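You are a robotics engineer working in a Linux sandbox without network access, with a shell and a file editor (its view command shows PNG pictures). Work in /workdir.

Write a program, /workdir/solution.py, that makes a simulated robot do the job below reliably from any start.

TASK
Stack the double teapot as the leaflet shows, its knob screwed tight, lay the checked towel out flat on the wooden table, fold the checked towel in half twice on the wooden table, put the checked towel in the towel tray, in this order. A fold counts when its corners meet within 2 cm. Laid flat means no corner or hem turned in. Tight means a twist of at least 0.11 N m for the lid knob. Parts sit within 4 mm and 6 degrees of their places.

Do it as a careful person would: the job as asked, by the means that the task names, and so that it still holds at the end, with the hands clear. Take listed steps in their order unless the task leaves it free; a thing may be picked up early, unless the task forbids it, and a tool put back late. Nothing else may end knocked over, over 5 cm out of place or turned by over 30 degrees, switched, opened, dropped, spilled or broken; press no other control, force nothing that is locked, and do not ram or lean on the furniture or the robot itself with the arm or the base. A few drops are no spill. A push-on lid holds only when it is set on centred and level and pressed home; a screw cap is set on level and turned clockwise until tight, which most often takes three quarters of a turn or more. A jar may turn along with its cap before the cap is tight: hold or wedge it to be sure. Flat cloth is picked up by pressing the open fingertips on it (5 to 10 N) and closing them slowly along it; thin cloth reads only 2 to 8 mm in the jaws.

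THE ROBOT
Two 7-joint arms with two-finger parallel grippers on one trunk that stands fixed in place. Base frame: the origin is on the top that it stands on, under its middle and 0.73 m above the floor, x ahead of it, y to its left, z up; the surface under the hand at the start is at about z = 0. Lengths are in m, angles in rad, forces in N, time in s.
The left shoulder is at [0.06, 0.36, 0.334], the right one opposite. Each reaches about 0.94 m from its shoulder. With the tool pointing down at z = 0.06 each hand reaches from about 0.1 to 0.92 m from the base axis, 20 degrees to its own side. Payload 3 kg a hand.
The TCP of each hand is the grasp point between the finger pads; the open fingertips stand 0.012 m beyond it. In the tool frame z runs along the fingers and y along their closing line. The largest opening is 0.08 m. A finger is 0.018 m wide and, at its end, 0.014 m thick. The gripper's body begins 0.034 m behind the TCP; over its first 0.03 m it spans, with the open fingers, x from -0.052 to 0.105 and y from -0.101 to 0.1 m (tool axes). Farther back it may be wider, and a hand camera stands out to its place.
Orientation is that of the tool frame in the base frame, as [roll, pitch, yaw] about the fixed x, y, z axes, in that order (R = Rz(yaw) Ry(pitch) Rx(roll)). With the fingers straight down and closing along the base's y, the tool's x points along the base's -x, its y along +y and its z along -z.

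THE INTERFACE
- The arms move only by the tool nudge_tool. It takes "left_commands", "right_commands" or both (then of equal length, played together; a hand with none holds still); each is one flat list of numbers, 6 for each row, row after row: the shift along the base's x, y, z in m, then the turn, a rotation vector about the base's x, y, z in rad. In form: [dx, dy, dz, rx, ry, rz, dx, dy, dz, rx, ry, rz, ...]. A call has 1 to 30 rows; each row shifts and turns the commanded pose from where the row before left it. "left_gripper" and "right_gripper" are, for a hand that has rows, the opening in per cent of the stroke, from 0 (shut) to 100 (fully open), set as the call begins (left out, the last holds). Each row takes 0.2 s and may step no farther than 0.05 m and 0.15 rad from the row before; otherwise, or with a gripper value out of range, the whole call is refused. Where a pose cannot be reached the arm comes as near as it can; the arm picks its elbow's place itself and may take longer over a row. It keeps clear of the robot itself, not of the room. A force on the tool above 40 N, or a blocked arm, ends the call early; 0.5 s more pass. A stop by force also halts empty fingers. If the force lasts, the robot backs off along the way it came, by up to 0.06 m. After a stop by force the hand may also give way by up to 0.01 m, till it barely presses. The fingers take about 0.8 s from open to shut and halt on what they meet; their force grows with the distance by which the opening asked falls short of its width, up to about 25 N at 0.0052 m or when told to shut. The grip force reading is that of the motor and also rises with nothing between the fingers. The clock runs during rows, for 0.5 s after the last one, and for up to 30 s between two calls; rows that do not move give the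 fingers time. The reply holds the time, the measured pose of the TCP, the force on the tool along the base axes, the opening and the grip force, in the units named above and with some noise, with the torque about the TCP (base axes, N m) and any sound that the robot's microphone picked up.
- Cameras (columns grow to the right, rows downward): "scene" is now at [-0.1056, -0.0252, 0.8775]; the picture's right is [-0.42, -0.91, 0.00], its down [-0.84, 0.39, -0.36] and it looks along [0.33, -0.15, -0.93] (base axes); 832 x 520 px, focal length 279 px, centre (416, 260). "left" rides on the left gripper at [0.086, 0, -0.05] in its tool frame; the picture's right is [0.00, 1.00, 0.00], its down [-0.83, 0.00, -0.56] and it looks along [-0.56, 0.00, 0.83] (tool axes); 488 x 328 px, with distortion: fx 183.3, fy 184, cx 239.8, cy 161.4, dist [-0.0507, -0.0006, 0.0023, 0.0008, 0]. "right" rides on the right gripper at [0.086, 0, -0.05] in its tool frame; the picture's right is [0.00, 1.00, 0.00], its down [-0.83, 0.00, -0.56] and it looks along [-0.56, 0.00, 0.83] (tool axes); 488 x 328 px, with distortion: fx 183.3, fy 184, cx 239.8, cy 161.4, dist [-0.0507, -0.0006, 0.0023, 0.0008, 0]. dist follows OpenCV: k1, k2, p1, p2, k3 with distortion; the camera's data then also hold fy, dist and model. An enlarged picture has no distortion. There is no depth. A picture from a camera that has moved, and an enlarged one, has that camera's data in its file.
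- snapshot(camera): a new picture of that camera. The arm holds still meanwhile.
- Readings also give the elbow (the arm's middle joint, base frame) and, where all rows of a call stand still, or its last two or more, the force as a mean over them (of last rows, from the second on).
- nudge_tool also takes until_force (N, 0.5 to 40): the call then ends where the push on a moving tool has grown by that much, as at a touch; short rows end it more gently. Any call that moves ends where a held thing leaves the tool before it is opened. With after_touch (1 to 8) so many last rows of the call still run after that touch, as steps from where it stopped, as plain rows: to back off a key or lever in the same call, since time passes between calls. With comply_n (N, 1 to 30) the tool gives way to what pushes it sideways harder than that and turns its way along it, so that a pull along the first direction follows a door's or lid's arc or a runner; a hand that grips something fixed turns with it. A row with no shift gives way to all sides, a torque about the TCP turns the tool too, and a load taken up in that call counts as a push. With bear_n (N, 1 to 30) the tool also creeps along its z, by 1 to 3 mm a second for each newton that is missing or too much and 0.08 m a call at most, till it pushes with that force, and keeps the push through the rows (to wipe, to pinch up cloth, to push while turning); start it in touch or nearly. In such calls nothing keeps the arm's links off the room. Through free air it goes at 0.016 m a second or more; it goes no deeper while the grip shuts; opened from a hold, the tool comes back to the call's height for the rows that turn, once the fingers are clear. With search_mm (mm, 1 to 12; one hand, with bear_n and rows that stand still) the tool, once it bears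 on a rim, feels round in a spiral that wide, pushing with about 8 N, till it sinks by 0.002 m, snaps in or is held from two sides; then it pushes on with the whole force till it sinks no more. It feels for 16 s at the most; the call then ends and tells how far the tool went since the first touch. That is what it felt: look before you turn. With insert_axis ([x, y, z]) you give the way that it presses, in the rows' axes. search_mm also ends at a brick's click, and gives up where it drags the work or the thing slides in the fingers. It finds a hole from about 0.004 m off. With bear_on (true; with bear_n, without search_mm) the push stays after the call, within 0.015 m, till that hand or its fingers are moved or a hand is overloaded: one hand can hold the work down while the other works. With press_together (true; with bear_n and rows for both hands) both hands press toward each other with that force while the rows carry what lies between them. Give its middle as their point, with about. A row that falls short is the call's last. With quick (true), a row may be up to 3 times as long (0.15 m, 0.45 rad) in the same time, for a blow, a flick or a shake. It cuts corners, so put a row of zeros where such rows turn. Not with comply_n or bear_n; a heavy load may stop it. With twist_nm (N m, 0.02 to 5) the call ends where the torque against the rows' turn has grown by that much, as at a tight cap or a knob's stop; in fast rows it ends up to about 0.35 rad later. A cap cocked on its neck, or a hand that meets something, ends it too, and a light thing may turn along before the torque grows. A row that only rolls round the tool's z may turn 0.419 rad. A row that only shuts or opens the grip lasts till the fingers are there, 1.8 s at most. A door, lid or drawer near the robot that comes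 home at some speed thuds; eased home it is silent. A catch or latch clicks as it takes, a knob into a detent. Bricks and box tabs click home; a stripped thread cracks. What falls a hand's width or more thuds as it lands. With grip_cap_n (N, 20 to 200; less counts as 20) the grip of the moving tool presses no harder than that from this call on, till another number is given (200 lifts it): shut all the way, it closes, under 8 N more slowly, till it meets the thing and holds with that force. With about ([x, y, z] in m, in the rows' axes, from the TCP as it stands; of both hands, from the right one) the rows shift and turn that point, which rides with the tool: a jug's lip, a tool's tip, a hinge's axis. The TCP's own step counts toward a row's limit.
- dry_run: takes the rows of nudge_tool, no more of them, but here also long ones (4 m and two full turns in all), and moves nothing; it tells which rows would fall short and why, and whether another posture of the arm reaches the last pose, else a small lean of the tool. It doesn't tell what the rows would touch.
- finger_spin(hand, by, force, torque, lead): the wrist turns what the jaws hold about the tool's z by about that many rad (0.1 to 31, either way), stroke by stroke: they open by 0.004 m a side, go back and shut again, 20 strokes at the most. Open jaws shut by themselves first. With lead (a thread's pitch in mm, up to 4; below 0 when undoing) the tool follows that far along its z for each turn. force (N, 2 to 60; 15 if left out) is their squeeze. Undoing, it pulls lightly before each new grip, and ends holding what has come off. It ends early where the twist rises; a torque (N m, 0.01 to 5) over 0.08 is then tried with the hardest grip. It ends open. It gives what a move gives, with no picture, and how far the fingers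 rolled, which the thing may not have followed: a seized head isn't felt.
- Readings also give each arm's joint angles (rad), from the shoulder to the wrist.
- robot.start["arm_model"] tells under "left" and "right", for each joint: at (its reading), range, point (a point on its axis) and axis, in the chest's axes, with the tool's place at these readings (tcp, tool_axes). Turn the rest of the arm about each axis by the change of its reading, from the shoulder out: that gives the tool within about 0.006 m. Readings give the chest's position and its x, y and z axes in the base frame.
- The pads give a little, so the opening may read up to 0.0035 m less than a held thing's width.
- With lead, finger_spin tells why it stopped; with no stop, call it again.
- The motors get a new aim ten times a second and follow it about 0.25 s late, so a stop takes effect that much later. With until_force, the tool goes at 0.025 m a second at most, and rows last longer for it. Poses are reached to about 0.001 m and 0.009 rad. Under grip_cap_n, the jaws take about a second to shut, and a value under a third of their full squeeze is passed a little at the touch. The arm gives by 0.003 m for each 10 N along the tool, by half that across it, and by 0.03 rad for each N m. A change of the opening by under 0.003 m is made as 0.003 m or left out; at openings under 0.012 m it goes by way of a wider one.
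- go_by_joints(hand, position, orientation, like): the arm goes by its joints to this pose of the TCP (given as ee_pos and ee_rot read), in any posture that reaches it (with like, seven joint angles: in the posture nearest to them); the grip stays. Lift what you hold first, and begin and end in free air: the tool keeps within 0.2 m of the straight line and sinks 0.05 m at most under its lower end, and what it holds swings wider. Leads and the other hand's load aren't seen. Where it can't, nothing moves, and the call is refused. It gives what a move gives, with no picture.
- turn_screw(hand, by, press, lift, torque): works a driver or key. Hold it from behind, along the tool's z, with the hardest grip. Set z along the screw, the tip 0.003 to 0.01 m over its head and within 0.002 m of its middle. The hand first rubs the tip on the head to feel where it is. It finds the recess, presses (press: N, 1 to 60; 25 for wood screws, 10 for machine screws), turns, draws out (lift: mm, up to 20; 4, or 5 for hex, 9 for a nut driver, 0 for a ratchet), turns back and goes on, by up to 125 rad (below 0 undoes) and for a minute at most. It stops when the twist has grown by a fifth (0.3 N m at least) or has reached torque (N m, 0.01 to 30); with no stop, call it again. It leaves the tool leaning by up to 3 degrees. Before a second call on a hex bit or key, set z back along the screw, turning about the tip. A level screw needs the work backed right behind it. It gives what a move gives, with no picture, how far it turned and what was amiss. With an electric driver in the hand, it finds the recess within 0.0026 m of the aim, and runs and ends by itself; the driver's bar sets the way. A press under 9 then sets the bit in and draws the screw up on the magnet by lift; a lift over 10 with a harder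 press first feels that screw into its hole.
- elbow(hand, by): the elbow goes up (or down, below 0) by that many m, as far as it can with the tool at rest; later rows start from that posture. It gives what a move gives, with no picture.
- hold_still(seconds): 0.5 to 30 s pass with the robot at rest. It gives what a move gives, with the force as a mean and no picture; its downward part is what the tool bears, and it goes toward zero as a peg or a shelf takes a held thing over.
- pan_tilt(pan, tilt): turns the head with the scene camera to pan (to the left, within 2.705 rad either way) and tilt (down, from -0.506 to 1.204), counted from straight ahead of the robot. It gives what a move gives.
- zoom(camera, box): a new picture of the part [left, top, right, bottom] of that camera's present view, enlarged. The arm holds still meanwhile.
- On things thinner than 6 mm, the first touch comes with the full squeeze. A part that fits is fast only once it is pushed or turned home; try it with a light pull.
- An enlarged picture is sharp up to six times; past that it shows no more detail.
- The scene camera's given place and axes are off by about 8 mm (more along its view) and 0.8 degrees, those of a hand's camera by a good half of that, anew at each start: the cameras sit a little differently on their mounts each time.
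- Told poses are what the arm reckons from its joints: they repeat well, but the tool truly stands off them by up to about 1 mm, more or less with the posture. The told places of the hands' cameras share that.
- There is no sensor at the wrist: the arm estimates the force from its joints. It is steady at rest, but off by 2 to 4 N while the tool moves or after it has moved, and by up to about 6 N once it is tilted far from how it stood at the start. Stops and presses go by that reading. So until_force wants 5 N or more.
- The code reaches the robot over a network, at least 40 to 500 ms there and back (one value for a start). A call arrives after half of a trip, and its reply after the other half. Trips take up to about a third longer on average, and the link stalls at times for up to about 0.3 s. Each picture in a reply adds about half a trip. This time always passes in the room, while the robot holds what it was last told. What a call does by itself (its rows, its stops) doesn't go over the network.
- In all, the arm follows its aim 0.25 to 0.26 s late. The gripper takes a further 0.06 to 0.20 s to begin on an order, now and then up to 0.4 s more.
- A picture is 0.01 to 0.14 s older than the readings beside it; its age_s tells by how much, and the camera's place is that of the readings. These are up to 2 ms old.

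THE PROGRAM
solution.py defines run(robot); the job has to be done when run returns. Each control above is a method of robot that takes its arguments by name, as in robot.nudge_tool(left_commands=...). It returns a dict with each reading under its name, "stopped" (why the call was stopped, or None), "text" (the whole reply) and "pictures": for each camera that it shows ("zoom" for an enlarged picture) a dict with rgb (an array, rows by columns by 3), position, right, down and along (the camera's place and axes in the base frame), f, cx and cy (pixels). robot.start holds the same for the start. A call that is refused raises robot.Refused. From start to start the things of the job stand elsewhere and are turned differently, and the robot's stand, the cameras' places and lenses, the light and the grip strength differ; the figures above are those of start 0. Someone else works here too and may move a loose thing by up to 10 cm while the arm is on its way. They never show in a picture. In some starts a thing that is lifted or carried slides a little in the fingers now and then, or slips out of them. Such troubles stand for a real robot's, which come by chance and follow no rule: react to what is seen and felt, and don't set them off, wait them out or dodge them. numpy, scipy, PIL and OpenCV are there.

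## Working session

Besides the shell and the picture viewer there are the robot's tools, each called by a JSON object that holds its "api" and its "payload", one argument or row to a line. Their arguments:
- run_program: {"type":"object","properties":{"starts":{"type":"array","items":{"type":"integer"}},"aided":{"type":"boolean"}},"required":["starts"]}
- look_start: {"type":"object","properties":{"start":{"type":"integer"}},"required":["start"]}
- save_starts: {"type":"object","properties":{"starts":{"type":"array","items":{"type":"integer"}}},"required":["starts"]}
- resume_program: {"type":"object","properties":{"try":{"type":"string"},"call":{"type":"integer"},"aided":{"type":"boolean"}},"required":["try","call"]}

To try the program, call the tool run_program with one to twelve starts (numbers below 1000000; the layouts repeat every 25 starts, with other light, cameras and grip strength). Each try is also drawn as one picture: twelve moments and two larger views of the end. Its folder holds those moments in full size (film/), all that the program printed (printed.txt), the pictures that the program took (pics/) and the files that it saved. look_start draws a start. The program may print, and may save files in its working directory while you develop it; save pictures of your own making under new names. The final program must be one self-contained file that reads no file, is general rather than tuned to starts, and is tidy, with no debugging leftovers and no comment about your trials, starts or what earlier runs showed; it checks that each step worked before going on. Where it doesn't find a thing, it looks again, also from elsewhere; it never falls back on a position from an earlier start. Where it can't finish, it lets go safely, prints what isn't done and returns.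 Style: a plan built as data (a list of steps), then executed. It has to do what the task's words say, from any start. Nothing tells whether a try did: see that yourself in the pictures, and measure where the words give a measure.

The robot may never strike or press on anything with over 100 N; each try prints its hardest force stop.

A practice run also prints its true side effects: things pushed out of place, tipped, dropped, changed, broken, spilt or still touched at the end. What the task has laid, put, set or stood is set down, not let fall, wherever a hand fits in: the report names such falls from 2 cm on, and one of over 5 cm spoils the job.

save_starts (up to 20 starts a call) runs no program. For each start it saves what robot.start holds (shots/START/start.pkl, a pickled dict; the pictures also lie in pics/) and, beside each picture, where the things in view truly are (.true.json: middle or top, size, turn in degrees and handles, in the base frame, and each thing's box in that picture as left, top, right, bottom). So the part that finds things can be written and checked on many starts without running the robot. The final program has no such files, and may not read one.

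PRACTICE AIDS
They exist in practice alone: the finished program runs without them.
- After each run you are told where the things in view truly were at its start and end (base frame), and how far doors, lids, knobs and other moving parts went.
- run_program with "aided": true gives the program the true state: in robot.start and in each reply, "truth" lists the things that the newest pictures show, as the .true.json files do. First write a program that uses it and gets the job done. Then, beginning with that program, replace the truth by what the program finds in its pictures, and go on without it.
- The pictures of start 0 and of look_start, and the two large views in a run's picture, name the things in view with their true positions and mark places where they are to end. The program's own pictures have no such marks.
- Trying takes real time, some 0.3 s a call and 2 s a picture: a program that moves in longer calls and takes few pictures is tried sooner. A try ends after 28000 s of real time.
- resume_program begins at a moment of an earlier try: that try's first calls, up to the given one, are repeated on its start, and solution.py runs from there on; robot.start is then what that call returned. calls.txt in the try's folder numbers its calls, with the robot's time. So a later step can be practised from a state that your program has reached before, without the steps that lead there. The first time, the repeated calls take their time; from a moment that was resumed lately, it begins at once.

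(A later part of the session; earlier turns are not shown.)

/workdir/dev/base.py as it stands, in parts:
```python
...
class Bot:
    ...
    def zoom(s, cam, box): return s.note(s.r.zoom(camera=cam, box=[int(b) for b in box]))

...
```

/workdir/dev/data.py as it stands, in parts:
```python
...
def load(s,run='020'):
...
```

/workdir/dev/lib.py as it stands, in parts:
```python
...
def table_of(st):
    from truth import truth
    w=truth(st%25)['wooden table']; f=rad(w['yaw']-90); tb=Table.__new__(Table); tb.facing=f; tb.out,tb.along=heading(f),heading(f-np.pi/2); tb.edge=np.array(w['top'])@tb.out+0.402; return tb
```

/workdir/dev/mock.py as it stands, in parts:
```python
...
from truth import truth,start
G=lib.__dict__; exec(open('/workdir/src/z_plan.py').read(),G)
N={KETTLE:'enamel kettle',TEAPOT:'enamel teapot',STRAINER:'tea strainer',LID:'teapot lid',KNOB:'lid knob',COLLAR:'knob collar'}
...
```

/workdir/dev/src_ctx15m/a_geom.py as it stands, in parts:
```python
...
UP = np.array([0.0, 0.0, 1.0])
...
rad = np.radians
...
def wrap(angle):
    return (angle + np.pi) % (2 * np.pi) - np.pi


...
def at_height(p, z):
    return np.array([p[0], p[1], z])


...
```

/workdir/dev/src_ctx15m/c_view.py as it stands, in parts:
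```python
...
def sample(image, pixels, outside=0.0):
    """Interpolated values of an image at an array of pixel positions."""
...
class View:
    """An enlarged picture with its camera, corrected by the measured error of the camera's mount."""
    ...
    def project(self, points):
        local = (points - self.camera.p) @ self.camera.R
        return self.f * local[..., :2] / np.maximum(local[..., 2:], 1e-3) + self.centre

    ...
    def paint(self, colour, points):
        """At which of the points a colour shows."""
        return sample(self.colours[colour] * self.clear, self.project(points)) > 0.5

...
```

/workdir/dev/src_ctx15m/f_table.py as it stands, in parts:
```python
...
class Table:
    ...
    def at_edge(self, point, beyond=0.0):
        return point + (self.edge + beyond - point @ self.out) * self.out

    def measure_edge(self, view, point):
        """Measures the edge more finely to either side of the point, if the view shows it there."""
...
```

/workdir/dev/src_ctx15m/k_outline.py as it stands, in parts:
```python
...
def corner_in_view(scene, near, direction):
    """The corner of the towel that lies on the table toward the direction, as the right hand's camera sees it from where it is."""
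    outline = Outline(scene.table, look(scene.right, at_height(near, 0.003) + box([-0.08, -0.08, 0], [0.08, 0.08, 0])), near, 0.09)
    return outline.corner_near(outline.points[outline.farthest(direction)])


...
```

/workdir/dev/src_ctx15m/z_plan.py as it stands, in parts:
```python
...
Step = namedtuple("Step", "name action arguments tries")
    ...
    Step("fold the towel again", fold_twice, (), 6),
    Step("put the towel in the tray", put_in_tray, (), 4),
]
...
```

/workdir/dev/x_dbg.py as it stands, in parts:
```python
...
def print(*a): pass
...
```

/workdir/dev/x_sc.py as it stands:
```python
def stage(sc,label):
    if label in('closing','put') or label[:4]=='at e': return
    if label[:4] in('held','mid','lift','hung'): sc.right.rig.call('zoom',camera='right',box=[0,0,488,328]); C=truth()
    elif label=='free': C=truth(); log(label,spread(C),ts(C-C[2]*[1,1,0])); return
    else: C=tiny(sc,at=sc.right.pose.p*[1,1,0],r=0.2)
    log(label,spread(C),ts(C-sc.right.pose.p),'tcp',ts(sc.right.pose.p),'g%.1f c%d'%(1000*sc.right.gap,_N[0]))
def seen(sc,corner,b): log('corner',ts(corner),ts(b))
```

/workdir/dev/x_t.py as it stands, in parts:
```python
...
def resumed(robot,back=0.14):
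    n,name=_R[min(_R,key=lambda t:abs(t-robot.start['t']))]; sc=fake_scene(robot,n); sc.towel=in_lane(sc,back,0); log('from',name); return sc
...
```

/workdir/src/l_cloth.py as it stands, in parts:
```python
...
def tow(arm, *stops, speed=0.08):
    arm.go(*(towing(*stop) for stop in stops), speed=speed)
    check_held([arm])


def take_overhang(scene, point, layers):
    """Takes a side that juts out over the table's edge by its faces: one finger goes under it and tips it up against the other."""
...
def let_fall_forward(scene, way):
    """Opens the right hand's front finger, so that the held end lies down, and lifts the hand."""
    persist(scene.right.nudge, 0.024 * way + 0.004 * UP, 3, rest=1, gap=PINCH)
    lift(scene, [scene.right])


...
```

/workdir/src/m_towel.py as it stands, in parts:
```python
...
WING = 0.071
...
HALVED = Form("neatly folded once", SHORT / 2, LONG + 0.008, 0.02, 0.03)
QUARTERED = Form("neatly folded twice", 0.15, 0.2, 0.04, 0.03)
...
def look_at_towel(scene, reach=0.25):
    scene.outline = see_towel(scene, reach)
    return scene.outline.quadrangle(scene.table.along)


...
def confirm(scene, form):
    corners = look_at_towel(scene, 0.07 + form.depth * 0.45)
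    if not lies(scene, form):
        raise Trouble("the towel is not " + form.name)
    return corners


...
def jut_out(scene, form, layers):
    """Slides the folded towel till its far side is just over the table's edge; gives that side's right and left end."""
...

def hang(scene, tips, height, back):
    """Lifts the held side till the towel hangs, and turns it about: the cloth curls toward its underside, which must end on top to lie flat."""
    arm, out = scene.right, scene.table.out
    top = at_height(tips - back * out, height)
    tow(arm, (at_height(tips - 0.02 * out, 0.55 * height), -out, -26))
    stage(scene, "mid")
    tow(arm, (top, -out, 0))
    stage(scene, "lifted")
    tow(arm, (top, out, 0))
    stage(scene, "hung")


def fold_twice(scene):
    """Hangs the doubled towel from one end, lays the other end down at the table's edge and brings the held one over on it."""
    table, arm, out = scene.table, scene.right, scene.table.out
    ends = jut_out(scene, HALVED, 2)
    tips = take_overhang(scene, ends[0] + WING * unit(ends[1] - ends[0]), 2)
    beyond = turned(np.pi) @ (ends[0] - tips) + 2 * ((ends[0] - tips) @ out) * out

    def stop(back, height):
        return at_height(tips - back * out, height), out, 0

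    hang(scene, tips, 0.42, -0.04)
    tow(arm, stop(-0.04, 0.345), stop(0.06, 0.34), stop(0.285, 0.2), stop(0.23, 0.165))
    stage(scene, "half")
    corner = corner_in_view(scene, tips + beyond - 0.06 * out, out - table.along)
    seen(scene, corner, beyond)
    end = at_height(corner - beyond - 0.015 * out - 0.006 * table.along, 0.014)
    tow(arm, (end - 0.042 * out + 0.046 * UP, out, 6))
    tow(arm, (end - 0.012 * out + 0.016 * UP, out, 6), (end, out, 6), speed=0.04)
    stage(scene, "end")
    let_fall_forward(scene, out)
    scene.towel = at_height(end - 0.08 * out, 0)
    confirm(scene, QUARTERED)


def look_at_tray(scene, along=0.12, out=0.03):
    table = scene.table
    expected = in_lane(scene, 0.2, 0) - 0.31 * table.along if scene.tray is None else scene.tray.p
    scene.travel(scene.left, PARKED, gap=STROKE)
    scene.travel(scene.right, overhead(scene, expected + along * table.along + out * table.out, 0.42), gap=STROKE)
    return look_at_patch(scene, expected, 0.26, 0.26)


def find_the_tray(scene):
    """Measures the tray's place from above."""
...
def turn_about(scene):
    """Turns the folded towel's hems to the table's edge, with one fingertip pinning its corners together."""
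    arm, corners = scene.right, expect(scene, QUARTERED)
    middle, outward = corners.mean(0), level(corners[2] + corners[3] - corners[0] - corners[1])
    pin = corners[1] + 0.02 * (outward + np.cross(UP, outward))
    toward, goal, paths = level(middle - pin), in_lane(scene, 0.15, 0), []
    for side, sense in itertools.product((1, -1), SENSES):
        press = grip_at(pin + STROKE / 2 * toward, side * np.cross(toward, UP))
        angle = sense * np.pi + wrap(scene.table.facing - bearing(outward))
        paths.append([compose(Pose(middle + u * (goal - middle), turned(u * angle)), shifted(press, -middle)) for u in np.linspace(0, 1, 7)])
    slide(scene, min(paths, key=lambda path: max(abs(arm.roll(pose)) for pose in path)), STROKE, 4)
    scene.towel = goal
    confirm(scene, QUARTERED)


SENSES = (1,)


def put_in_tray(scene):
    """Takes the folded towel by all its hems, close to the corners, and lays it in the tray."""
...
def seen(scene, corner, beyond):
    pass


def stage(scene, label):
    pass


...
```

```bash
cd /workdir && tail -12 runs/123_start5/solution.py; cat runs/123_start5/log.txt | cut -c1-260 | tail -30; cat dev/x_dbg.py | head -60; python - <<'E'
import re
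s=open('dev/x_state.py').read()
print(s[:200]); 
E
```

```text
    move_one_finger(sc,[a],np.r_[np.linspace(gap,0.013,6),0],n); sc.rig.play({a:[np.zeros(6)]}); pairs(sc,'gripped')
def lean_to(sc,s,z,lean,t=None):
    T=sc.table; a=sc.right; t=a.pose.p@T.along if t is None else t; pointing=leaning(T.out,rad(lean))
    return Pose(t*T.along+s*T.out+z*UP-TIPS*pointing,tool_rot(bearing(T.along),pointing))
def run(robot):
    sc=resumed(robot,0.21); T=sc.table; a=sc.right; c=look_at_towel(sc); pairs(sc,'start',0)
    far=to_edge(sc,c); pairs(sc,'slid')
    edge_grip(sc,far)
    a.go(lean_to(sc,T.edge+0.01,0.08,-30),lean_to(sc,T.edge+0.01,0.2,-10),speed=0.08); pairs(sc,'up'); shot(sc,'up')
    C=truth(); s0=C[1]@T.out
    a.go(lean_to(sc,s0+0.2,0.165,0),speed=0.08); pairs(sc,'over'); shot(sc,'over')
    a.go(lean_to(sc,s0+0.07,0.06,8),speed=0.08); pairs(sc,'near'); shot(sc,'near')
114 from 120:5:49
117 start 403 [-9,13,1] [-13,6,0] c0 [394,398,2] c1 [393,1,1] tcp [331,165,366] g79.7 j[ 0.3  1.4 -0.3] c3
128   slide [-2,45,0]
128 slid 403 [-9,13,-1] [-14,6,0] c0 [394,439,-3] c1 [387,41,1] tcp [325,339,64] g49.6 j[-0.6  0.5 -1.2] c8
133 at edge 403 [-9,13,-1] [-14,6,0] c0 [394,439,-3] c1 [387,41,1] tcp [326,438,1] g55.6 j[-0.4  1.6 -1.4] c11
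144 gripped 398 [-9,9,8] [-14,6,0] c0 [390,433,12] c1 [387,41,1] tcp [326,414,16] g2.9 j[-0.4  1.5 -1.4] c19
148 up 370 [-4,7,14] [-14,6,0] c0 [351,469,188] c1 [392,159,1] tcp [326,418,212] g2.9 j[-0.3  1.2 -1.4] c21
148 up [[351,469,188],[392,159,1],[407,153,1],[354,462,174]] j [ 0.2  0.6  0.6  1.7 -0.3  1.2 -1.4]
152 over 314 [-3,6,16] [-14,6,0] c0 [348,416,165] c1 [392,159,1] tcp [326,359,177] g2.9 j[-0.3  0.8 -1.4] c25
152 over [[354,414,165],[392,159,1],[407,153,1],[357,409,149]] j [ 0.1  0.4  0.7  2.1 -0.3  0.8 -1.4]
156 near 101 [-8,-1,4] [-14,6,0] c0 [394,224,73] c1 [392,159,1] tcp [326,227,72] g3.1 j[-0.6  0.1 -1.2] c28
156 near [[395,225,73],[392,159,1],[407,153,1],[402,226,69]] j [ 0.2  0.3  0.4  2.6 -0.6  0.1 -1.2]


# ---- development tracing
import time as _time, traceback as _tb
np.set_printoptions(precision=4, suppress=True, linewidth=170)
VERBOSE = 0
def print(*a): pass
_JL = open('joints.txt','w'); _LOG = open('log.txt', 'w'); _S = []; _TR = {}
_NAMES = dict(kettle='enamel kettle', teapot='enamel teapot', strainer='tea strainer', lid='teapot lid', knob='lid knob', collar='knob collar')
def log(*a):
    __import__('builtins').print('%.0f' % float(_S[0].rig.state['t']) if _S else '', *a, file=_LOG, flush=True)
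def _mm(v): return '(' + ' '.join('%.1f' % (1000 * x) for x in v) + ')'
def _err(kind, pose):
    t = _TR.get(_NAMES[kind.name])
    if not t: return ''
    d = carry(pose, kind.centre) - t['centre']
    if kind.limbs: d += heading(rad(t['yaw'])) * (0.003 if kind is TEAPOT else 0.0017)
    return 'err' + _mm(d) + ' tilt %.0f/%s' % (np.degrees(tilt_of(pose)), t['tilt'])
_Scene_init = Scene.__init__
def _init(self, robot):
    if 'arm_model' not in robot.start:
        robot.start['arm_model'] = {'left': {'point': [[0.06, 0.36, 0]]}, 'right': {'point': [[0.06, -0.36, 0]]}}; robot.start['chest position'] = [0, 0, 0.334]
    _Scene_init(self, robot); _S.append(self)
Scene.__init__ = _init
_call = Rig.call; _N = [0, 0]
def _traced_call(self, control, **kw):
    r = _call(self, control, **kw); _N[0] += 1; _N[1] += control == 'zoom'
    if 'right_joint angles' in r: __import__('builtins').print(_N[0],*np.round(np.r_[r['left_joint angles'],r['right_joint angles'],r['left_ee_pos'],r['right_ee_pos'],r['left_elbow'],r['right_elbow'],r['left_finger_gap']*10,r['right_finger_gap']*10,r['left_wrist_force'][2],r['right_wrist_force'][2]],3),file=_JL,flush=True)
    for t in r.get('truth') or []: _TR[t['name']] = t
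    extra = [x for x in r['text'].split('\n') if 'heard' in x or 'short' in x or 'reach' in x]
    if r['stopped'] and 'limit at 40' in r['stopped']: log('   spike',r['stopped'][8:28],_N[0])
    elif (r['stopped'] and 'as was asked' not in r['stopped']) or extra: log('   call', _N[0], str(r['stopped'])[8:80], [x[:5] + x[x.rfind('(row'):][:75] for x in extra], r.get('right_ee_pos'))
    return r
Rig.call = _traced_call
def _wrap(name, show):
    f = globals()[name]
    def g(*a, **k):
        t0 = _time.process_time(); r = f(*a, **k); m = show(r, *a, **k)
        if m: log(name, m, '[c%d p%d %.1fs]' % (_N[0], _N[1], _time.process_time() - t0))
        return r
    globals()[name] = g
if 0: _wrap('fit', lambda r, kind, poses, views, span, rise=1, *a, **k: None if span == 0.015 or span == 0.016 else '%s %.2f %s %s' % (kind.name, r[0], _mm(r[1].p), _err(kind, r[1])))
if 0: _wrap('calibrate', lambda r, s: _mm(s.right.mount))
if 0: _wrap('detect', lambda r, kind, *a: kind.name + str([(round(float(q), 2), p.p[:2].round(3).tolist()) for q, p in r]))
if VERBOSE: _wrap('choose_grasp', lambda r, s, kind, pose, things, leans=0, *a, **k: None if leans == (0,) else kind.name + (' None' if r is None else ' lean %.0f tilt %.0f roll %.0f' % (np.degrees(angle_between(-r.R[:, 2], pose.R[:, 2])), np.degrees(angle_between(r.R[:, 2], -UP)), np.degrees(s.right.roll(r)))))
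if VERBOSE: _wrap('pick', lambda r, s, kind, tool: 'gap %.4f' % s.right.gap)
if VERBOSE: _wrap('feel_way', lambda r, arm, g, *a, **k: '%s dz %.1f' % (r, 1000 * (arm.pose.p[2] - g.p[2])))
if VERBOSE: _wrap('set_down', lambda r, s, g: _mm(s.right.pose.p))
if VERBOSE: _wrap('seen_in_hand', lambda r, s, v: _err(s.right.load.kind, compose(s.right.pose, s.right.load.pose)))
_trouble_with = trouble_with
def trouble_with(scene, name, action, *a):
    t0 = _N[0]; t = _trouble_with(scene, name, action, *a)
    if t is not None: log('TROUBLE', name[:22], '|', str(t)[:90], 'c%d-%d' % (t0, _N[0]))
    elif name not in ('backing off', 'letting go'): _OK.append('%s c%d' % (name.split()[2 if name.startswith('put the') or name.startswith('set') else 0], _N[0])); _done(scene, name)
    return t
_OK = []
def _done(scene, name):
    if name.startswith('screw') or name.endswith('the tray'): log('ok', *_OK); _OK.clear()
_allows = Rig.allows
def _traced_allows(self, paths): _N[0] += 1; return _allows(self, paths)

_W={0: {'table': [0.265, -0.251, 135.0], 'tray': [0.182, 0.142, 123.0], 'kettle': [0.559, -0.315, 45.0], 'board': [0.622, -0.339, 135.0], 'leaflet': [0.471, -0.629, 139.0]}, 1: {'table': [0.301, -0.2
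```

```bash
cd /workdir && python - <<'E'
import re
s=open('src/m_towel.py').read()
a=s.index('def hang(scene'); b=s.index('def look_at_tray')
s=s[:a]+'''def fold_twice(scene):
    """Takes the doubled towel's far end at the table's edge and lays it over on the near end."""
    arm, out, along = scene.right, scene.table.out, scene.table.along
    ends = jut_out(scene, HALVED, 2)
    tips = take_overhang(scene, ends[0] - WING * along, 2)
    tow(arm, *((at_height(tips - back * out, height), out, lean)
               for back, height, lean in ((-0.005, 0.08, 30), (-0.005, 0.2, 10), (0.06, 0.165, 0), (0.12, 0.125, -4))))
    stage(scene, "half")
    corner = corner_in_view(scene, tips + WING * along - 0.24 * out, along - out)
    seen(scene, corner, WING * along)
    end = at_height(corner + 0.025 * out - (WING - 0.006) * along, 0.014)
    tow(arm, (end + 0.042 * out + 0.046 * UP, out, -8))
    tow(arm, (end + 0.012 * out + 0.016 * UP, out, -8), (end, out, -8), speed=0.04)
    stage(scene, "end")
    let_fall_forward(scene, -out)
    scene.towel = at_height(end + 0.08 * out, 0)
    confirm(scene, QUARTERED)


'''+s[b:]
s=s.replace('''    for side, sense in itertools.product((1, -1), SENSES):
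''','''    for side in (1, -1):
''').replace("angle = sense * np.pi + wrap(","angle = rad(187) + wrap(").replace('''SENSES = (1,)


''','')
s=s.replace('''    arm, out = scene.right, scene.table.out
    ends = jut_out(scene, QUARTERED, 4)
''','''    arm, out = scene.right, scene.table.out
    find_the_tray(scene)
    look_at_towel(scene, 0.16)
    ends = jut_out(scene, QUARTERED, 4)
''')
open('src/m_towel.py','w').write(s)
s=open('src/z_plan.py').read()
s=s.replace('''    Step("put the towel in''','''    Step("turn the folded towel about", turn_about, (), 3),
    Step("put the towel in''')
open('src/z_plan.py','w').write(s)
E
cat > dev/x_e.py <<'E'
def run(robot):
    sc=resumed(robot,0.21); fold_twice(sc); turn_about(sc); put_in_tray(sc)
E
./mx dev/x_w.py dev/x_sc.py; sed -n 1,200p src/c_view.py
```

```text
# ---------------------------------------------------------------- cameras

HAND_CAMERA = Pose(np.array([0.086, 0.0, -0.05]), np.array([[0, -0.8275, -0.5615], [1, 0, 0], [0, -0.5615, 0.8275]]))
DIRECTIONS = 8


def hand_pixels(tool, points):
    """Where points fall in the plain picture of a hand camera."""
    local = carry(inverse(compose(tool, HAND_CAMERA)), points)
    xy = local[:, :2] / np.maximum(local[:, 2:], 1e-3)
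    return 183.6 * xy * (1 - 0.05 * np.minimum((xy ** 2).sum(1, keepdims=True), 3)) + [240, 162]


def sample(image, pixels, outside=0.0):
    """Interpolated values of an image at an array of pixel positions."""
    flat = pixels.reshape(-1, 2)
    padded = np.zeros(((len(flat) // 512 + 1) * 512, 2), np.float32)
    padded[:len(flat)] = np.clip(flat, -9, 9999)
    values = cv2.remap(image, padded.reshape(-1, 512, 2), None, cv2.INTER_LINEAR, borderValue=(outside,) * 4)
    return values.reshape((-1,) + image.shape[2:])[:len(flat)].reshape(pixels.shape[:-1] + image.shape[2:])


def disc(radius):
    return cv2.getStructuringElement(cv2.MORPH_ELLIPSE, (2 * int(radius) + 1,) * 2)


def hues(rgb):
    """Red and blue against green, as logarithms."""
    log = np.log(cv2.GaussianBlur(np.asarray(rgb, np.float32), (0, 0), 0.7) + 2)
    return log[..., ::2] - log[..., 1:2]


def wood_hue(rgb):
    """The hue of the table in this light: the commonest warm one."""
    values = hues(rgb).reshape(-1, 2)
    wood = np.array([0.24, -0.4])
    for reach in (0.25, 0.15, 0.08, 0.08):
        wood = np.median(np.vstack([values[norm(values - wood) < reach], wood]), axis=0)
    return wood


def colour_classes(rgb, wood):
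    red, blue = np.moveaxis(hues(rgb) - wood, -1, 0)
    cool = blue > 0.16 - 0.15 * np.clip(red, -0.4, 0)
    grey = cool & (red > -0.42) & (red < 0.05)
    wooden = ~cool & (blue > -0.5) & (red > -0.2) & (red < 0.4)
    level = rgb.mean(2) / np.median(rgb.mean(2)[wooden] if wooden.any() else rgb)
    reddish = (red > 0.2) & (blue > 0.15)
    white = np.median(blue[reddish]) if reddish.sum() > 30 else 0.37
    pale = (blue > 0.6 * white) & (red > -0.5 * white - 0.15) & (level > 0.2)
    cloth = pale & (blue < white + 0.1 + 0.2 * np.maximum(red, 0)) & (red > -0.5 * white - 0.09)
    cloth |= (red > 0.2) & (blue > 0.22 * white) & (blue < white + 0.3) & (level > 0.15)
    classes = dict(wood=wooden, cool=cool, grey=grey, dark=grey & (level < 0.85), light=grey & (level > 0.6), blue=cool & (red < -0.42),
                   yellow=(blue <= -0.5) & (red < 0.18), pale=pale, cloth=cloth,
                   check=cloth & (blue > 0.8 * white) & (red > 0.13 - 0.5 * white))
    return {name: mask.astype(np.float32) for name, mask in classes.items()}


class View:
    """An enlarged picture with its camera, corrected by the measured error of the camera's mount."""

    def __init__(self, picture, mount, wood):
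        self.told = Pose(np.array(picture["position"]), Rotation.from_matrix(
            np.column_stack([picture[key] for key in ("right", "down", "along")])).as_matrix())
        self.f, self.centre = picture["f"], np.array([picture["cx"], picture["cy"]]) - 0.5
        self.rgb = cv2.GaussianBlur(np.asarray(picture["rgb"], np.float32), (0, 0), 0.9)
        self.clear = np.zeros(self.rgb.shape[:2], np.float32)
        self.clear[3:-3, 3:-3] = 1
        level = cv2.GaussianBlur(self.rgb.mean(2), (0, 0), 3)[..., None] + 0.2 * np.median(self.rgb) + 3
        self.slopes = [cv2.Sobel(self.rgb, -1, *order, scale=0.125) / level for order in ((1, 0), (0, 1))]
        self.colours, self.spreads = colour_classes(self.rgb, wood), {}
        self.remount(mount)

    def remount(self, mount):
        self.camera = compose(self.told, Pose(mount[:3], turn(mount[3:])))
        return self

    def project(self, points):
        local = (points - self.camera.p) @ self.camera.R
        return self.f * local[..., :2] / np.maximum(local[..., 2:], 1e-3) + self.centre

    def scale(self, point):
        """Pixels to the metre at a point."""
        return self.f / max((point - self.camera.p) @ self.camera.R[:, 2], 1e-3)

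    def on_plane(self, pixels, z):
        rays = np.concatenate([(pixels - self.centre) / self.f, np.ones(pixels.shape[:-1] + (1,))], -1) @ self.camera.R.T
        return self.camera.p + rays * (z - self.camera.p[2]) / np.minimum(rays[..., 2:], -1e-3)

    def sees(self, points):
        return sample(self.clear, self.project(points)) > 0.5

    def hide(self, points, margin=2):
        """Leaves out the part of the picture that a convex body covers."""
        hull = cv2.convexHull(np.clip(self.project(points), -9999, 9999).round().astype(np.int32))
        cv2.fillConvexPoly(self.clear, hull, 0)
        cv2.polylines(self.clear, [hull], True, 0, 2 * margin)

    def paint(self, colour, points):
        """At which of the points a colour shows."""
        return sample(self.colours[colour] * self.clear, self.project(points)) > 0.5

    def edge(self, dx, dy, normals):
        """From 0 to 1: how clearly slopes make an edge across the normals."""
        across = ((dx * normals[..., :1] + dy * normals[..., 1:]) ** 2).mean(-1)
        total = (dx ** 2 + dy ** 2).mean(-1) + 1e-9
        return (across / total) ** 4 * across / (across + 0.035 ** 2), np.sqrt(across)

    def spread(self, reach):
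        """For each direction, the clearest edge within reach of each pixel."""
        if reach not in self.spreads:
            normals = heading(np.arange(DIRECTIONS) * np.pi / DIRECTIONS)[:, :2].astype(np.float32)
            self.spreads[reach] = np.array([cv2.dilate(self.edge(*self.slopes, n)[0], disc(reach)) for n in normals])
        return self.spreads[reach]

    def match(self, pixels, normals, reach):
        """For points of a contour: the edge that each belongs to, and how clear that is."""
        steps = np.linspace(-reach - 1, reach + 1, 2 * int(reach + 1) * 2 + 1)
        probes = pixels[:, None] + steps[:, None] * normals[:, None]
        clarity, height = self.edge(*(sample(s, probes) for s in self.slopes), normals[:, None])
        before, here, after = height[:, :-2], height[:, 1:-1], height[:, 2:]
        merit = clarity[:, 1:-1] * np.sqrt(here) * ((here >= before) & (here > after)) / (1 + 2 * (steps[1:-1] / reach) ** 2)
        best = np.arange(len(pixels)), merit.argmax(1)
        fine = 0.5 * (before - after)[best] / np.minimum((before + after - 2 * here)[best], -1e-9)
        offset = steps[1:-1][best[1]] + np.clip(fine, -0.5, 0.5) * (steps[1] - steps[0])
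        return pixels + offset[:, None] * normals, clarity[:, 1:-1][best] * (merit[best] > 0)


def hand_boxes(gap):
    """The hand as boxes (low and high corners) in the tool's frame; the fingers come first."""
    fingers = [((-wide, gap / 2, back), (wide, gap / 2 + thick, front))
               for wide, thick, back, front in ((0.009, 0.016, -0.01, 0.012), (0.011, 0.027, -0.034, -0.01))]
    fingers += [((low[0], -high[1], low[2]), (high[0], -low[1], high[2])) for low, high in fingers]
    return np.array(fingers + [((-0.027, -0.101, -0.11), (0.027, 0.101, -0.034)), ((-0.052, -0.02, -0.11), (0, 0.02, -0.034)),
                               ((0, -0.025, -0.11), (0.112, 0.025, -0.034)), ((-0.046, -0.046, -0.2), (0.046, 0.046, -0.11))])


def box(low, high):
    return np.array(list(itertools.product(*zip(low, high))))


def look(arm, points=None):
    """An enlarged picture of the points, or of all in sight, by the arm's camera."""
    pixels = np.array([[0, 0], [488, 328]]) if points is None else np.clip(hand_pixels(arm.pose, points), 0, [488, 328])
    middle, size = (pixels.min(0) + pixels.max(0)) / 2, np.ptp(pixels, axis=0)
    half = np.array([244, 164]) * np.clip(max(size / [488, 328]), 1 / 6, 1)
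    middle = np.clip(middle, half, [488, 328] - half)
    frame = [int(round(v)) for v in np.r_[middle - half, middle + half]]
    picture = arm.rig.call("zoom", camera=arm.name, box=frame)["pictures"]["zoom"]
    if arm.wood is None:
        arm.wood = wood_hue(picture["rgb"])
    view = View(picture, arm.mount, arm.wood)
    for low, high in hand_boxes(arm.gap)[:4]:
        view.hide(carry(arm.pose, box(low, high)), 4)
    return view
```

{"api": "resume_program", "payload": {
  "try": "139_start5",
  "call": 56,
  "aided": true
}}

```text
start 5: the program crashed; ended at 280 s after 87 calls; force stops 0; side effects: none; picture: runs/150_start5/film.png
truly, at the start (base frame, m): enamel kettle middle [0.559, -0.315, 0.06], turned 45.0 degrees; enamel teapot middle [0.733, -0.476, 0.045], turned 49.0 degrees; tea strainer middle [0.85, -0.352, 0.032], turned -153.0 degrees; teapot lid middle [0.762, -0.23, 0.026], turned 89.0 degrees; knob collar middle [0.516, -0.124, 0.004], turned 52.0 degrees; lid knob middle [0.677, -0.117, 0.01], turned -78.0 degrees; checked towel middle [0.387, -0.03, 0.01], its own corners [[0.573, -0.005, 0.001], [0.36, 0.169, 0.001], [0.385, -0.038, 0.012], [0.399, -0.235, 0.002]], 60% lying open; wooden table top [0.265, -0.251, 0.0], turned 135.0 degrees; towel tray top [0.156, 0.129, 0.004], turned 133.0 degrees; teapot leaflet middle [0.49, -0.661, 0.133], turned 138.0 degrees; drying board middle [0.622, -0.339, 0.005], turned 135.0 degrees
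truly, at the end (base frame, m): enamel kettle middle [0.559, -0.315, 0.06], turned 45.0 degrees; enamel teapot middle [0.733, -0.476, 0.045], turned 49.0 degrees; tea strainer middle [0.85, -0.352, 0.032], turned -153.0 degrees; teapot lid middle [0.762, -0.23, 0.026], turned 89.0 degrees; knob collar middle [0.546, -0.111, 0.004], turned 13.0 degrees; lid knob middle [0.677, -0.117, 0.01], turned -78.0 degrees; checked towel middle [0.189, 0.122, 0.011], its own corners [[0.221, 0.237, 0.011], [0.198, 0.225, 0.005], [0.207, 0.233, 0.005], [0.213, 0.238, 0.011]], 26% lying open; towel tray top [0.169, 0.14, 0.004], turned 133.0 degrees; towel tray middle [0.169, 0.14, 0.015], turned 133.0 degrees
Traceback (most recent call last):
  File "solution.py", line 2172, in run
    sc=resumed(robot,0.21); fold_twice(sc); turn_about(sc); put_in_tray(sc)
                                                            ~~~~~~~~~~~^^^^
  File "solution.py", line 1912, in put_in_tray
    let_fall_forward(scene, stops[-1][1])
    ~~~~~~~~~~~~~~~~^^^^^^^^^^^^^^^^^^^^^
  File "solution.py", line 1567, in let_fall_forward
    lift(scene, [scene.right])
    ~~~~^^^^^^^^^^^^^^^^^^^^^^
  File "solution.py", line 1576, in lift
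    scene.rig.follow({arm: [within_reach(arm, shifted(arm.pose, UP * 0.05))] for arm in arms}, speed=0.1, **options)
    ~~~~~~~~~~~~~~~~^^^^^^^^^^^^^^^^^^^^^^^^^^^^^^^^^^^^^^^^^^^^^^^^^^^^^^^^^^^^^^^^^^^^^^^^^^^^^^^^^^^^^^^^^^^^^^^^
  File "solution.py", line 160, in follow
    raise Trouble("the %s arm falls short" % arm.name)
<run_path>.Trouble: the right arm falls short
```

```bash
cd /workdir; cut -c1-230 runs/150_start5/log.txt; tail -4 runs/150_start5/joints.txt; tail -3 runs/150_start5/calls.txt | cut -c1-400
```

```text
123 from 139:5:56
125   see 0.0600 [145 410 140 396] mis 21 c3 F1 [-5,12,0] [1,13,0] e412
138   slide [-1,50,0]
143   see 0.0594 [145 403 136 404] mis 23 c12 F1 [-6,13,-3] [1,11,0] e412
160 held 2 399 [[54,22,4],[59,-365,-19],[58,-376,-19],[57,18,-7]] tcp [359,417,20] g2.9 c23
167 half 202 [[57,6,13],[64,-118,-136],[62,-131,-136],[63,-3,6]] tcp [358,290,137] g2.8 c26
167 corner [423,155,0] [71,0,0]
174 end 45 [[57,-2,14],[64,-11,-26],[64,-23,-26],[61,-14,7]] tcp [358,180,27] g2.8 c30
183   see 0.0307 [140 205 167 197] mis 7 c35 F2 27 [[-8,-13,9],[1,12,1],[0,0,1],[-2,-9,9]] z33
204   slide [-84,111,0]
209   see 0.0301 [165 195 141 192] mis 10 c49 F2 26 [[8,13,7],[1,-12,1],[0,0,1],[4,9,8]] z32
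217   see 0.0301 [165 196 141 193] mis 11 c55 F2 26 [[8,13,7],[1,-12,1],[0,0,1],[4,9,8]] z32
230   slide [3,80,0]
235   see 0.0301 [165 191 141 197] mis 8 c64 F2 27 [[8,13,7],[1,-12,1],[0,0,0],[3,8,8]] z32
253 held 4 35 [[-48,13,10],[-54,-1,-22],[-55,10,-14],[-55,10,2]] tcp [308,418,23] g7.6 c75
258 hung 40 [[-48,2,15],[-54,14,-23],[-53,15,-8],[-55,2,4]] tcp [307,333,247] g6.4 c77
276 in 36 [[-45,15,12],[-54,4,-22],[-54,15,-13],[-54,13,2]] tcp [37,277,31] g6.9 c85
280    call 87  ['right(row 2: the arm would meet the other arm; short by 0.008 m and 0.0 rad)'] [0.2385, 0.1862, 0.051]
83 -0.763 -0.63 0.648 2.421 0.379 1.265 -0.333 -0.848 -0.391 2.178 2.286 0.586 1.052 -1.426 0.46 0.36 0.38 0.139 0.09 0.134 -0.002 0.232 0.628 0.003 -0.192 0.608 0.798 0.064 0.2 3.0
84 -0.763 -0.63 0.648 2.421 0.379 1.265 -0.333 -1.501 -0.764 2.688 1.824 0.569 1.101 -1.487 0.46 0.36 0.38 0.221 0.17 0.031 -0.002 0.232 0.628 0.077 -0.086 0.511 0.798 0.069 0.5 3.9
86 -0.763 -0.63 0.648 2.421 0.379 1.265 -0.333 -1.555 -0.799 2.709 1.731 0.541 1.145 -1.471 0.46 0.36 0.38 0.239 0.186 0.035 -0.002 0.232 0.628 0.09 -0.081 0.501 0.798 0.498 0.5 3.1
87 -0.763 -0.628 0.648 2.421 0.379 1.267 -0.333 -1.63 -0.742 2.796 1.747 0.456 1.141 -1.421 0.46 0.36 0.38 0.238 0.186 0.051 -0.002 0.232 0.628 0.104 -0.091 0.515 0.798 0.498 0.7 2.0
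141 276.3 s zoom
142 278.2 s nudge_tool
143 279.9 s nudge_tool
```

```bash
cd /workdir && cat dev/lib.py | head -60; cat dev/t_col.py; grep -n "PARKED" -r src | head -3; grep -n "def overhead" -A22 src/h_survey.py; ls runs/148_start23/pics | head -30
```

```text
import glob,sys
sys.path[:0]=['/workdir/dev']
for _f in sorted(glob.glob('/workdir/src/[a-y]_*.py')): exec(compile(open(_f).read(),_f,'exec'),globals())
from data import load,mont,pic
np.set_printoptions(precision=4,suppress=True,linewidth=170)
def table_of(st):
    from truth import truth
    w=truth(st%25)['wooden table']; f=rad(w['yaw']-90); tb=Table.__new__(Table); tb.facing=f; tb.out,tb.along=heading(f),heading(f-np.pi/2); tb.edge=np.array(w['top'])@tb.out+0.402; return tb
from t_corner import *
M={int(f.split('start')[1].split('/')[0]):json.load(open(f)) for f in sorted(glob.glob('/workdir/runs/*/mount.json'))}
ims=[]
for a in sys.argv[1:]:
    run,st,c=a.split(':'); st=int(st); f=sorted(glob.glob('/workdir/runs/%s_start%d/pics/*zoom.png'%(run,st)))[int(c)]
    P=json.load(open(f[:-3]+'json')); P['rgb']=cv2.imread(f)[...,::-1].copy(); m,w=(np.array(M[st][0]),np.array(M[st][1])) if st in M else (np.zeros(6),wood_hue(P['rgb'])); v=View(P,m,w)
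    al=np.array(P['along']); mid=np.array(P['position'])-al*P['position'][2]/al[2]; o=Outline(table_of(st),v,mid,0.35); im=P['rgb'].copy()
    for p in v.project(o.points+UP*0.003): cv2.circle(im,tuple(int(x+.5) for x in p),0,(0,255,0),-1)
    ims.append(np.vstack([im,(np.dstack([v.colours['check'],v.colours['wood'],v.colours['cloth']])*255).astype(np.uint8)]))
cv2.imwrite('/workdir/pics/m0.png',np.hstack(ims)[...,::-1])
src/k_outline.py:109:    scene.travel(scene.left, PARKED, gap=STROKE)
src/m_towel.py:199:    scene.travel(scene.left, PARKED, gap=STROKE)
src/h_survey.py:5:PARKED = Pose(np.array([0.46, 0.36, 0.38]), tool_rot(np.pi))
10:def overhead(scene, point, height=0.44):
11-    """A pose of the right hand from which its camera looks nearly straight down on the point."""
12-    out = scene.table.out
13-    return within_reach(scene.right, Pose(at_height(point - 0.03 * out, height), tool_rot(scene.table.facing + np.pi, unit(-UP - 0.2 * out))))
14-
15-
16-def look_at_patch(scene, middle, along=0.185, out=0.125):
17-    return look(scene.right, at_height(middle, 0) + box([-along, -out, 0], [along, out, 0]) @ [scene.table.along, scene.table.out, UP])
18-
19-
20-def hide_thing(views, kind, pose):
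21-    for view, hull in itertools.product(views, kind.hulls):
22-        view.hide(carry(pose, hull))
23-
24-
25-def spot_kettle(scene):
26-    """A wide view of the table, and about where the kettle is in it."""
27-    arm = scene.right
28-    for azimuth in rad([15, -15, 45]):
29-        lookout = Pose(at_height(arm.shoulder + 0.5 * heading(azimuth), 0.47), tool_rot(azimuth + rad(190), unit(-UP - 0.2 * heading(azimuth))))
30-        scene.rig.follow({hand: [within_reach(hand, Pose(at_height(hand.pose.p, max(hand.pose.p[2], 0.38)), hand.pose.R)), goal]
31-                          for hand, goal in ((arm, lookout), (scene.left, PARKED))}, gap=STROKE)
32-        view = look(arm)
000_left.json
000_left.png
000_right.json
000_right.png
000_scene.json
000_scene.png
004_zoom.json
004_zoom.png
008_zoom.json
008_zoom.png
036_zoom.json
036_zoom.png
040_zoom.json
040_zoom.png
070_zoom.json
070_zoom.png
073_zoom.json
073_zoom.png
081_zoom.json
081_zoom.png
084_zoom.json
084_zoom.png
```

```bash
cd /workdir && cat > dev/t_edge.py <<'E'
from t_corner import *
M={int(f.split('start')[1].split('/')[0]):json.load(open(f)) for f in sorted(glob.glob('/workdir/runs/*/mount.json'))}
run=sys.argv[1]; ims=[]
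for st in map(int,sys.argv[2].split(',')):
    out=[]
    for f in sorted(glob.glob('/workdir/runs/%s_start%d/pics/*zoom.png'%(run,st))):
        P=json.load(open(f[:-3]+'json')); P['rgb']=cv2.imread(f)[...,::-1].copy(); v=View(P,np.array(M[st][0]),np.array(M[st][1]))
        if P['position'][2]<0.33 or P['position'][2]>0.7: continue
        al=np.array(P['along']); mid=np.array(P['position'])-al*P['position'][2]/al[2]; T=table_of(st); T.edge+=0.0005; e0=T.edge
        T.measure_edge(v,mid); out.append('%s:%+.1f'%(f[-12:-9],1000*(T.edge-e0)))
        if f[-12:-9] in sys.argv[3:]:
            T.edge=e0; pts=T.at_edge(mid*[1,1,0])+np.arange(-0.25,0.25,0.0005)[None,:,None]*T.along+np.arange(0.03,-0.03,-0.0005)[:,None,None]*T.out
            im=sample(v.rgb,v.project(pts)); im[60,::6]=(0,255,0); ims+=[im,np.repeat(v.paint('wood',pts)[...,None],3,2)*255]
    print(st,*out)
if ims: cv2.imwrite('/workdir/pics/m0.png',np.vstack(ims)[...,::-1].astype(np.uint8))
E
cd dev; python t_edge.py 148 0,1,3,5,6,9,15,17,18,22,2; python t_edge.py 148 23 036 073
```

```text
0 004:+3.5 006:+0.0 019:+2.5 049:+1.8 053:+1.8 082:+1.3 111:+1.5
1 004:-1.5 035:-0.2 070:-2.0 081:-0.7 100:+1.5 112:+0.0 115:-0.5 119:+0.6 129:+0.8 157:-2.0
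3 004:-0.9 006:+0.0 019:+0.1 052:+0.0 083:-0.7 094:-0.2 111:+0.0 124:+0.0 127:-0.4 130:-0.5 141:+0.5 169:+0.3
5 004:-1.0 036:+0.0 069:-0.7 080:-0.5 099:+0.0 111:+0.0 114:-0.1 118:+1.0 128:+2.0
6 004:-0.2 036:+0.5 039:+0.0 071:+0.5
9 004:-3.4 006:+0.0 019:-5.5 050:+0.0 083:-6.2 094:-3.7
15 004:+0.0 037:+0.0 040:+0.0 075:-0.5
17 004:-9.0 006:+0.0 019:-8.5 050:-10.7 084:-7.5 095:-4.2 112:+0.0 124:+0.0 128:-3.7 131:-2.6 141:-0.7 170:-3.7
18 004:+0.3 030:+0.0 060:+0.0
22 004:-2.5 006:+0.0 019:-5.2 051:-12.5
2 004:+1.5 017:+1.8 048:+1.0
23 004:+0.8 036:+1.5 070:+1.3 081:+0.6
```

View /workdir/pics/m0.png

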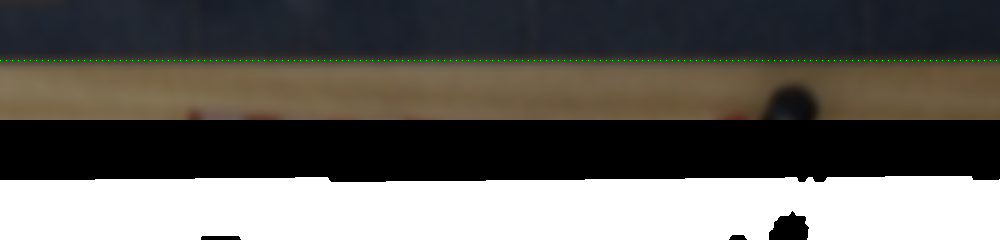

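```bash
cd /workdir; cut -c1-150 runs/148_start23/log.txt; ls runs/148_start23/mount.json runs/*_start23/mount.json runs/*_start17/mount.json; cd dev; python t_edge.py 148 9,17,22 019 050 051
```

```text
29   pinch l 3.0 (F2 z0.0) r 2.6 (F5 z0.2)
63   see 0.1133 [292 407 304 395] mis 22 c27 open 0.99 top 0.015 z [1 1]
79    spike in row 1 (right hand 34
80    spike in row 1 (right hand 35
81    spike in row 1 (right hand 36
83    spike in row 1 (right hand 37
86   pinch r 2.2 (F-2 z2.8)
95   pinch l 2.6 (F5 z0.2)
117   see 0.0601 [149 406 137 395] mis 20 c53 F1 [-3,16,1] [1,13,0] e400
128   slide [1,58,0]
133   see 0.0601 [148 405 146 398] mis 19 c62 F1 [-3,16,1] [1,13,0] e400
142    spike in row 3 (right hand 67
144    spike in row 3 (right hand 68
147    call 70 in row 2 (right hand): the force on the tool passed its limit at 48 N (t [] [0.564, -0.011, -0.0042]
148    call 71 in row 3 (right hand): the force on the tool passed its limit at 56 N (t [] [0.5669, -0.0082, -0.0057]
150    call 72 in row 3 (right hand): the force on the tool passed its limit at 55 N (t [] [0.569, -0.0061, 0.0062]
150 TROUBLE fold again | stopped in row 3 (right hand): the force on the tool passed its limit at 55 N (the reading c53-72
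runs/044_start17/mount.json
runs/119_start23/mount.json
runs/148_start17/mount.json
9 004:-3.4 006:+0.0 019:-5.5 050:+0.0 083:-6.2 094:-3.7
17 004:-9.0 006:+0.0 019:-8.5 050:-10.7 084:-7.5 095:-4.2 112:+0.0 124:+0.0 128:-3.7 131:-2.6 141:-0.7 170:-3.7
22 004:-2.5 006:+0.0 019:-5.2 051:-12.5ls: cannot access 'runs/148_start23/mount.json': No such file or directory
```

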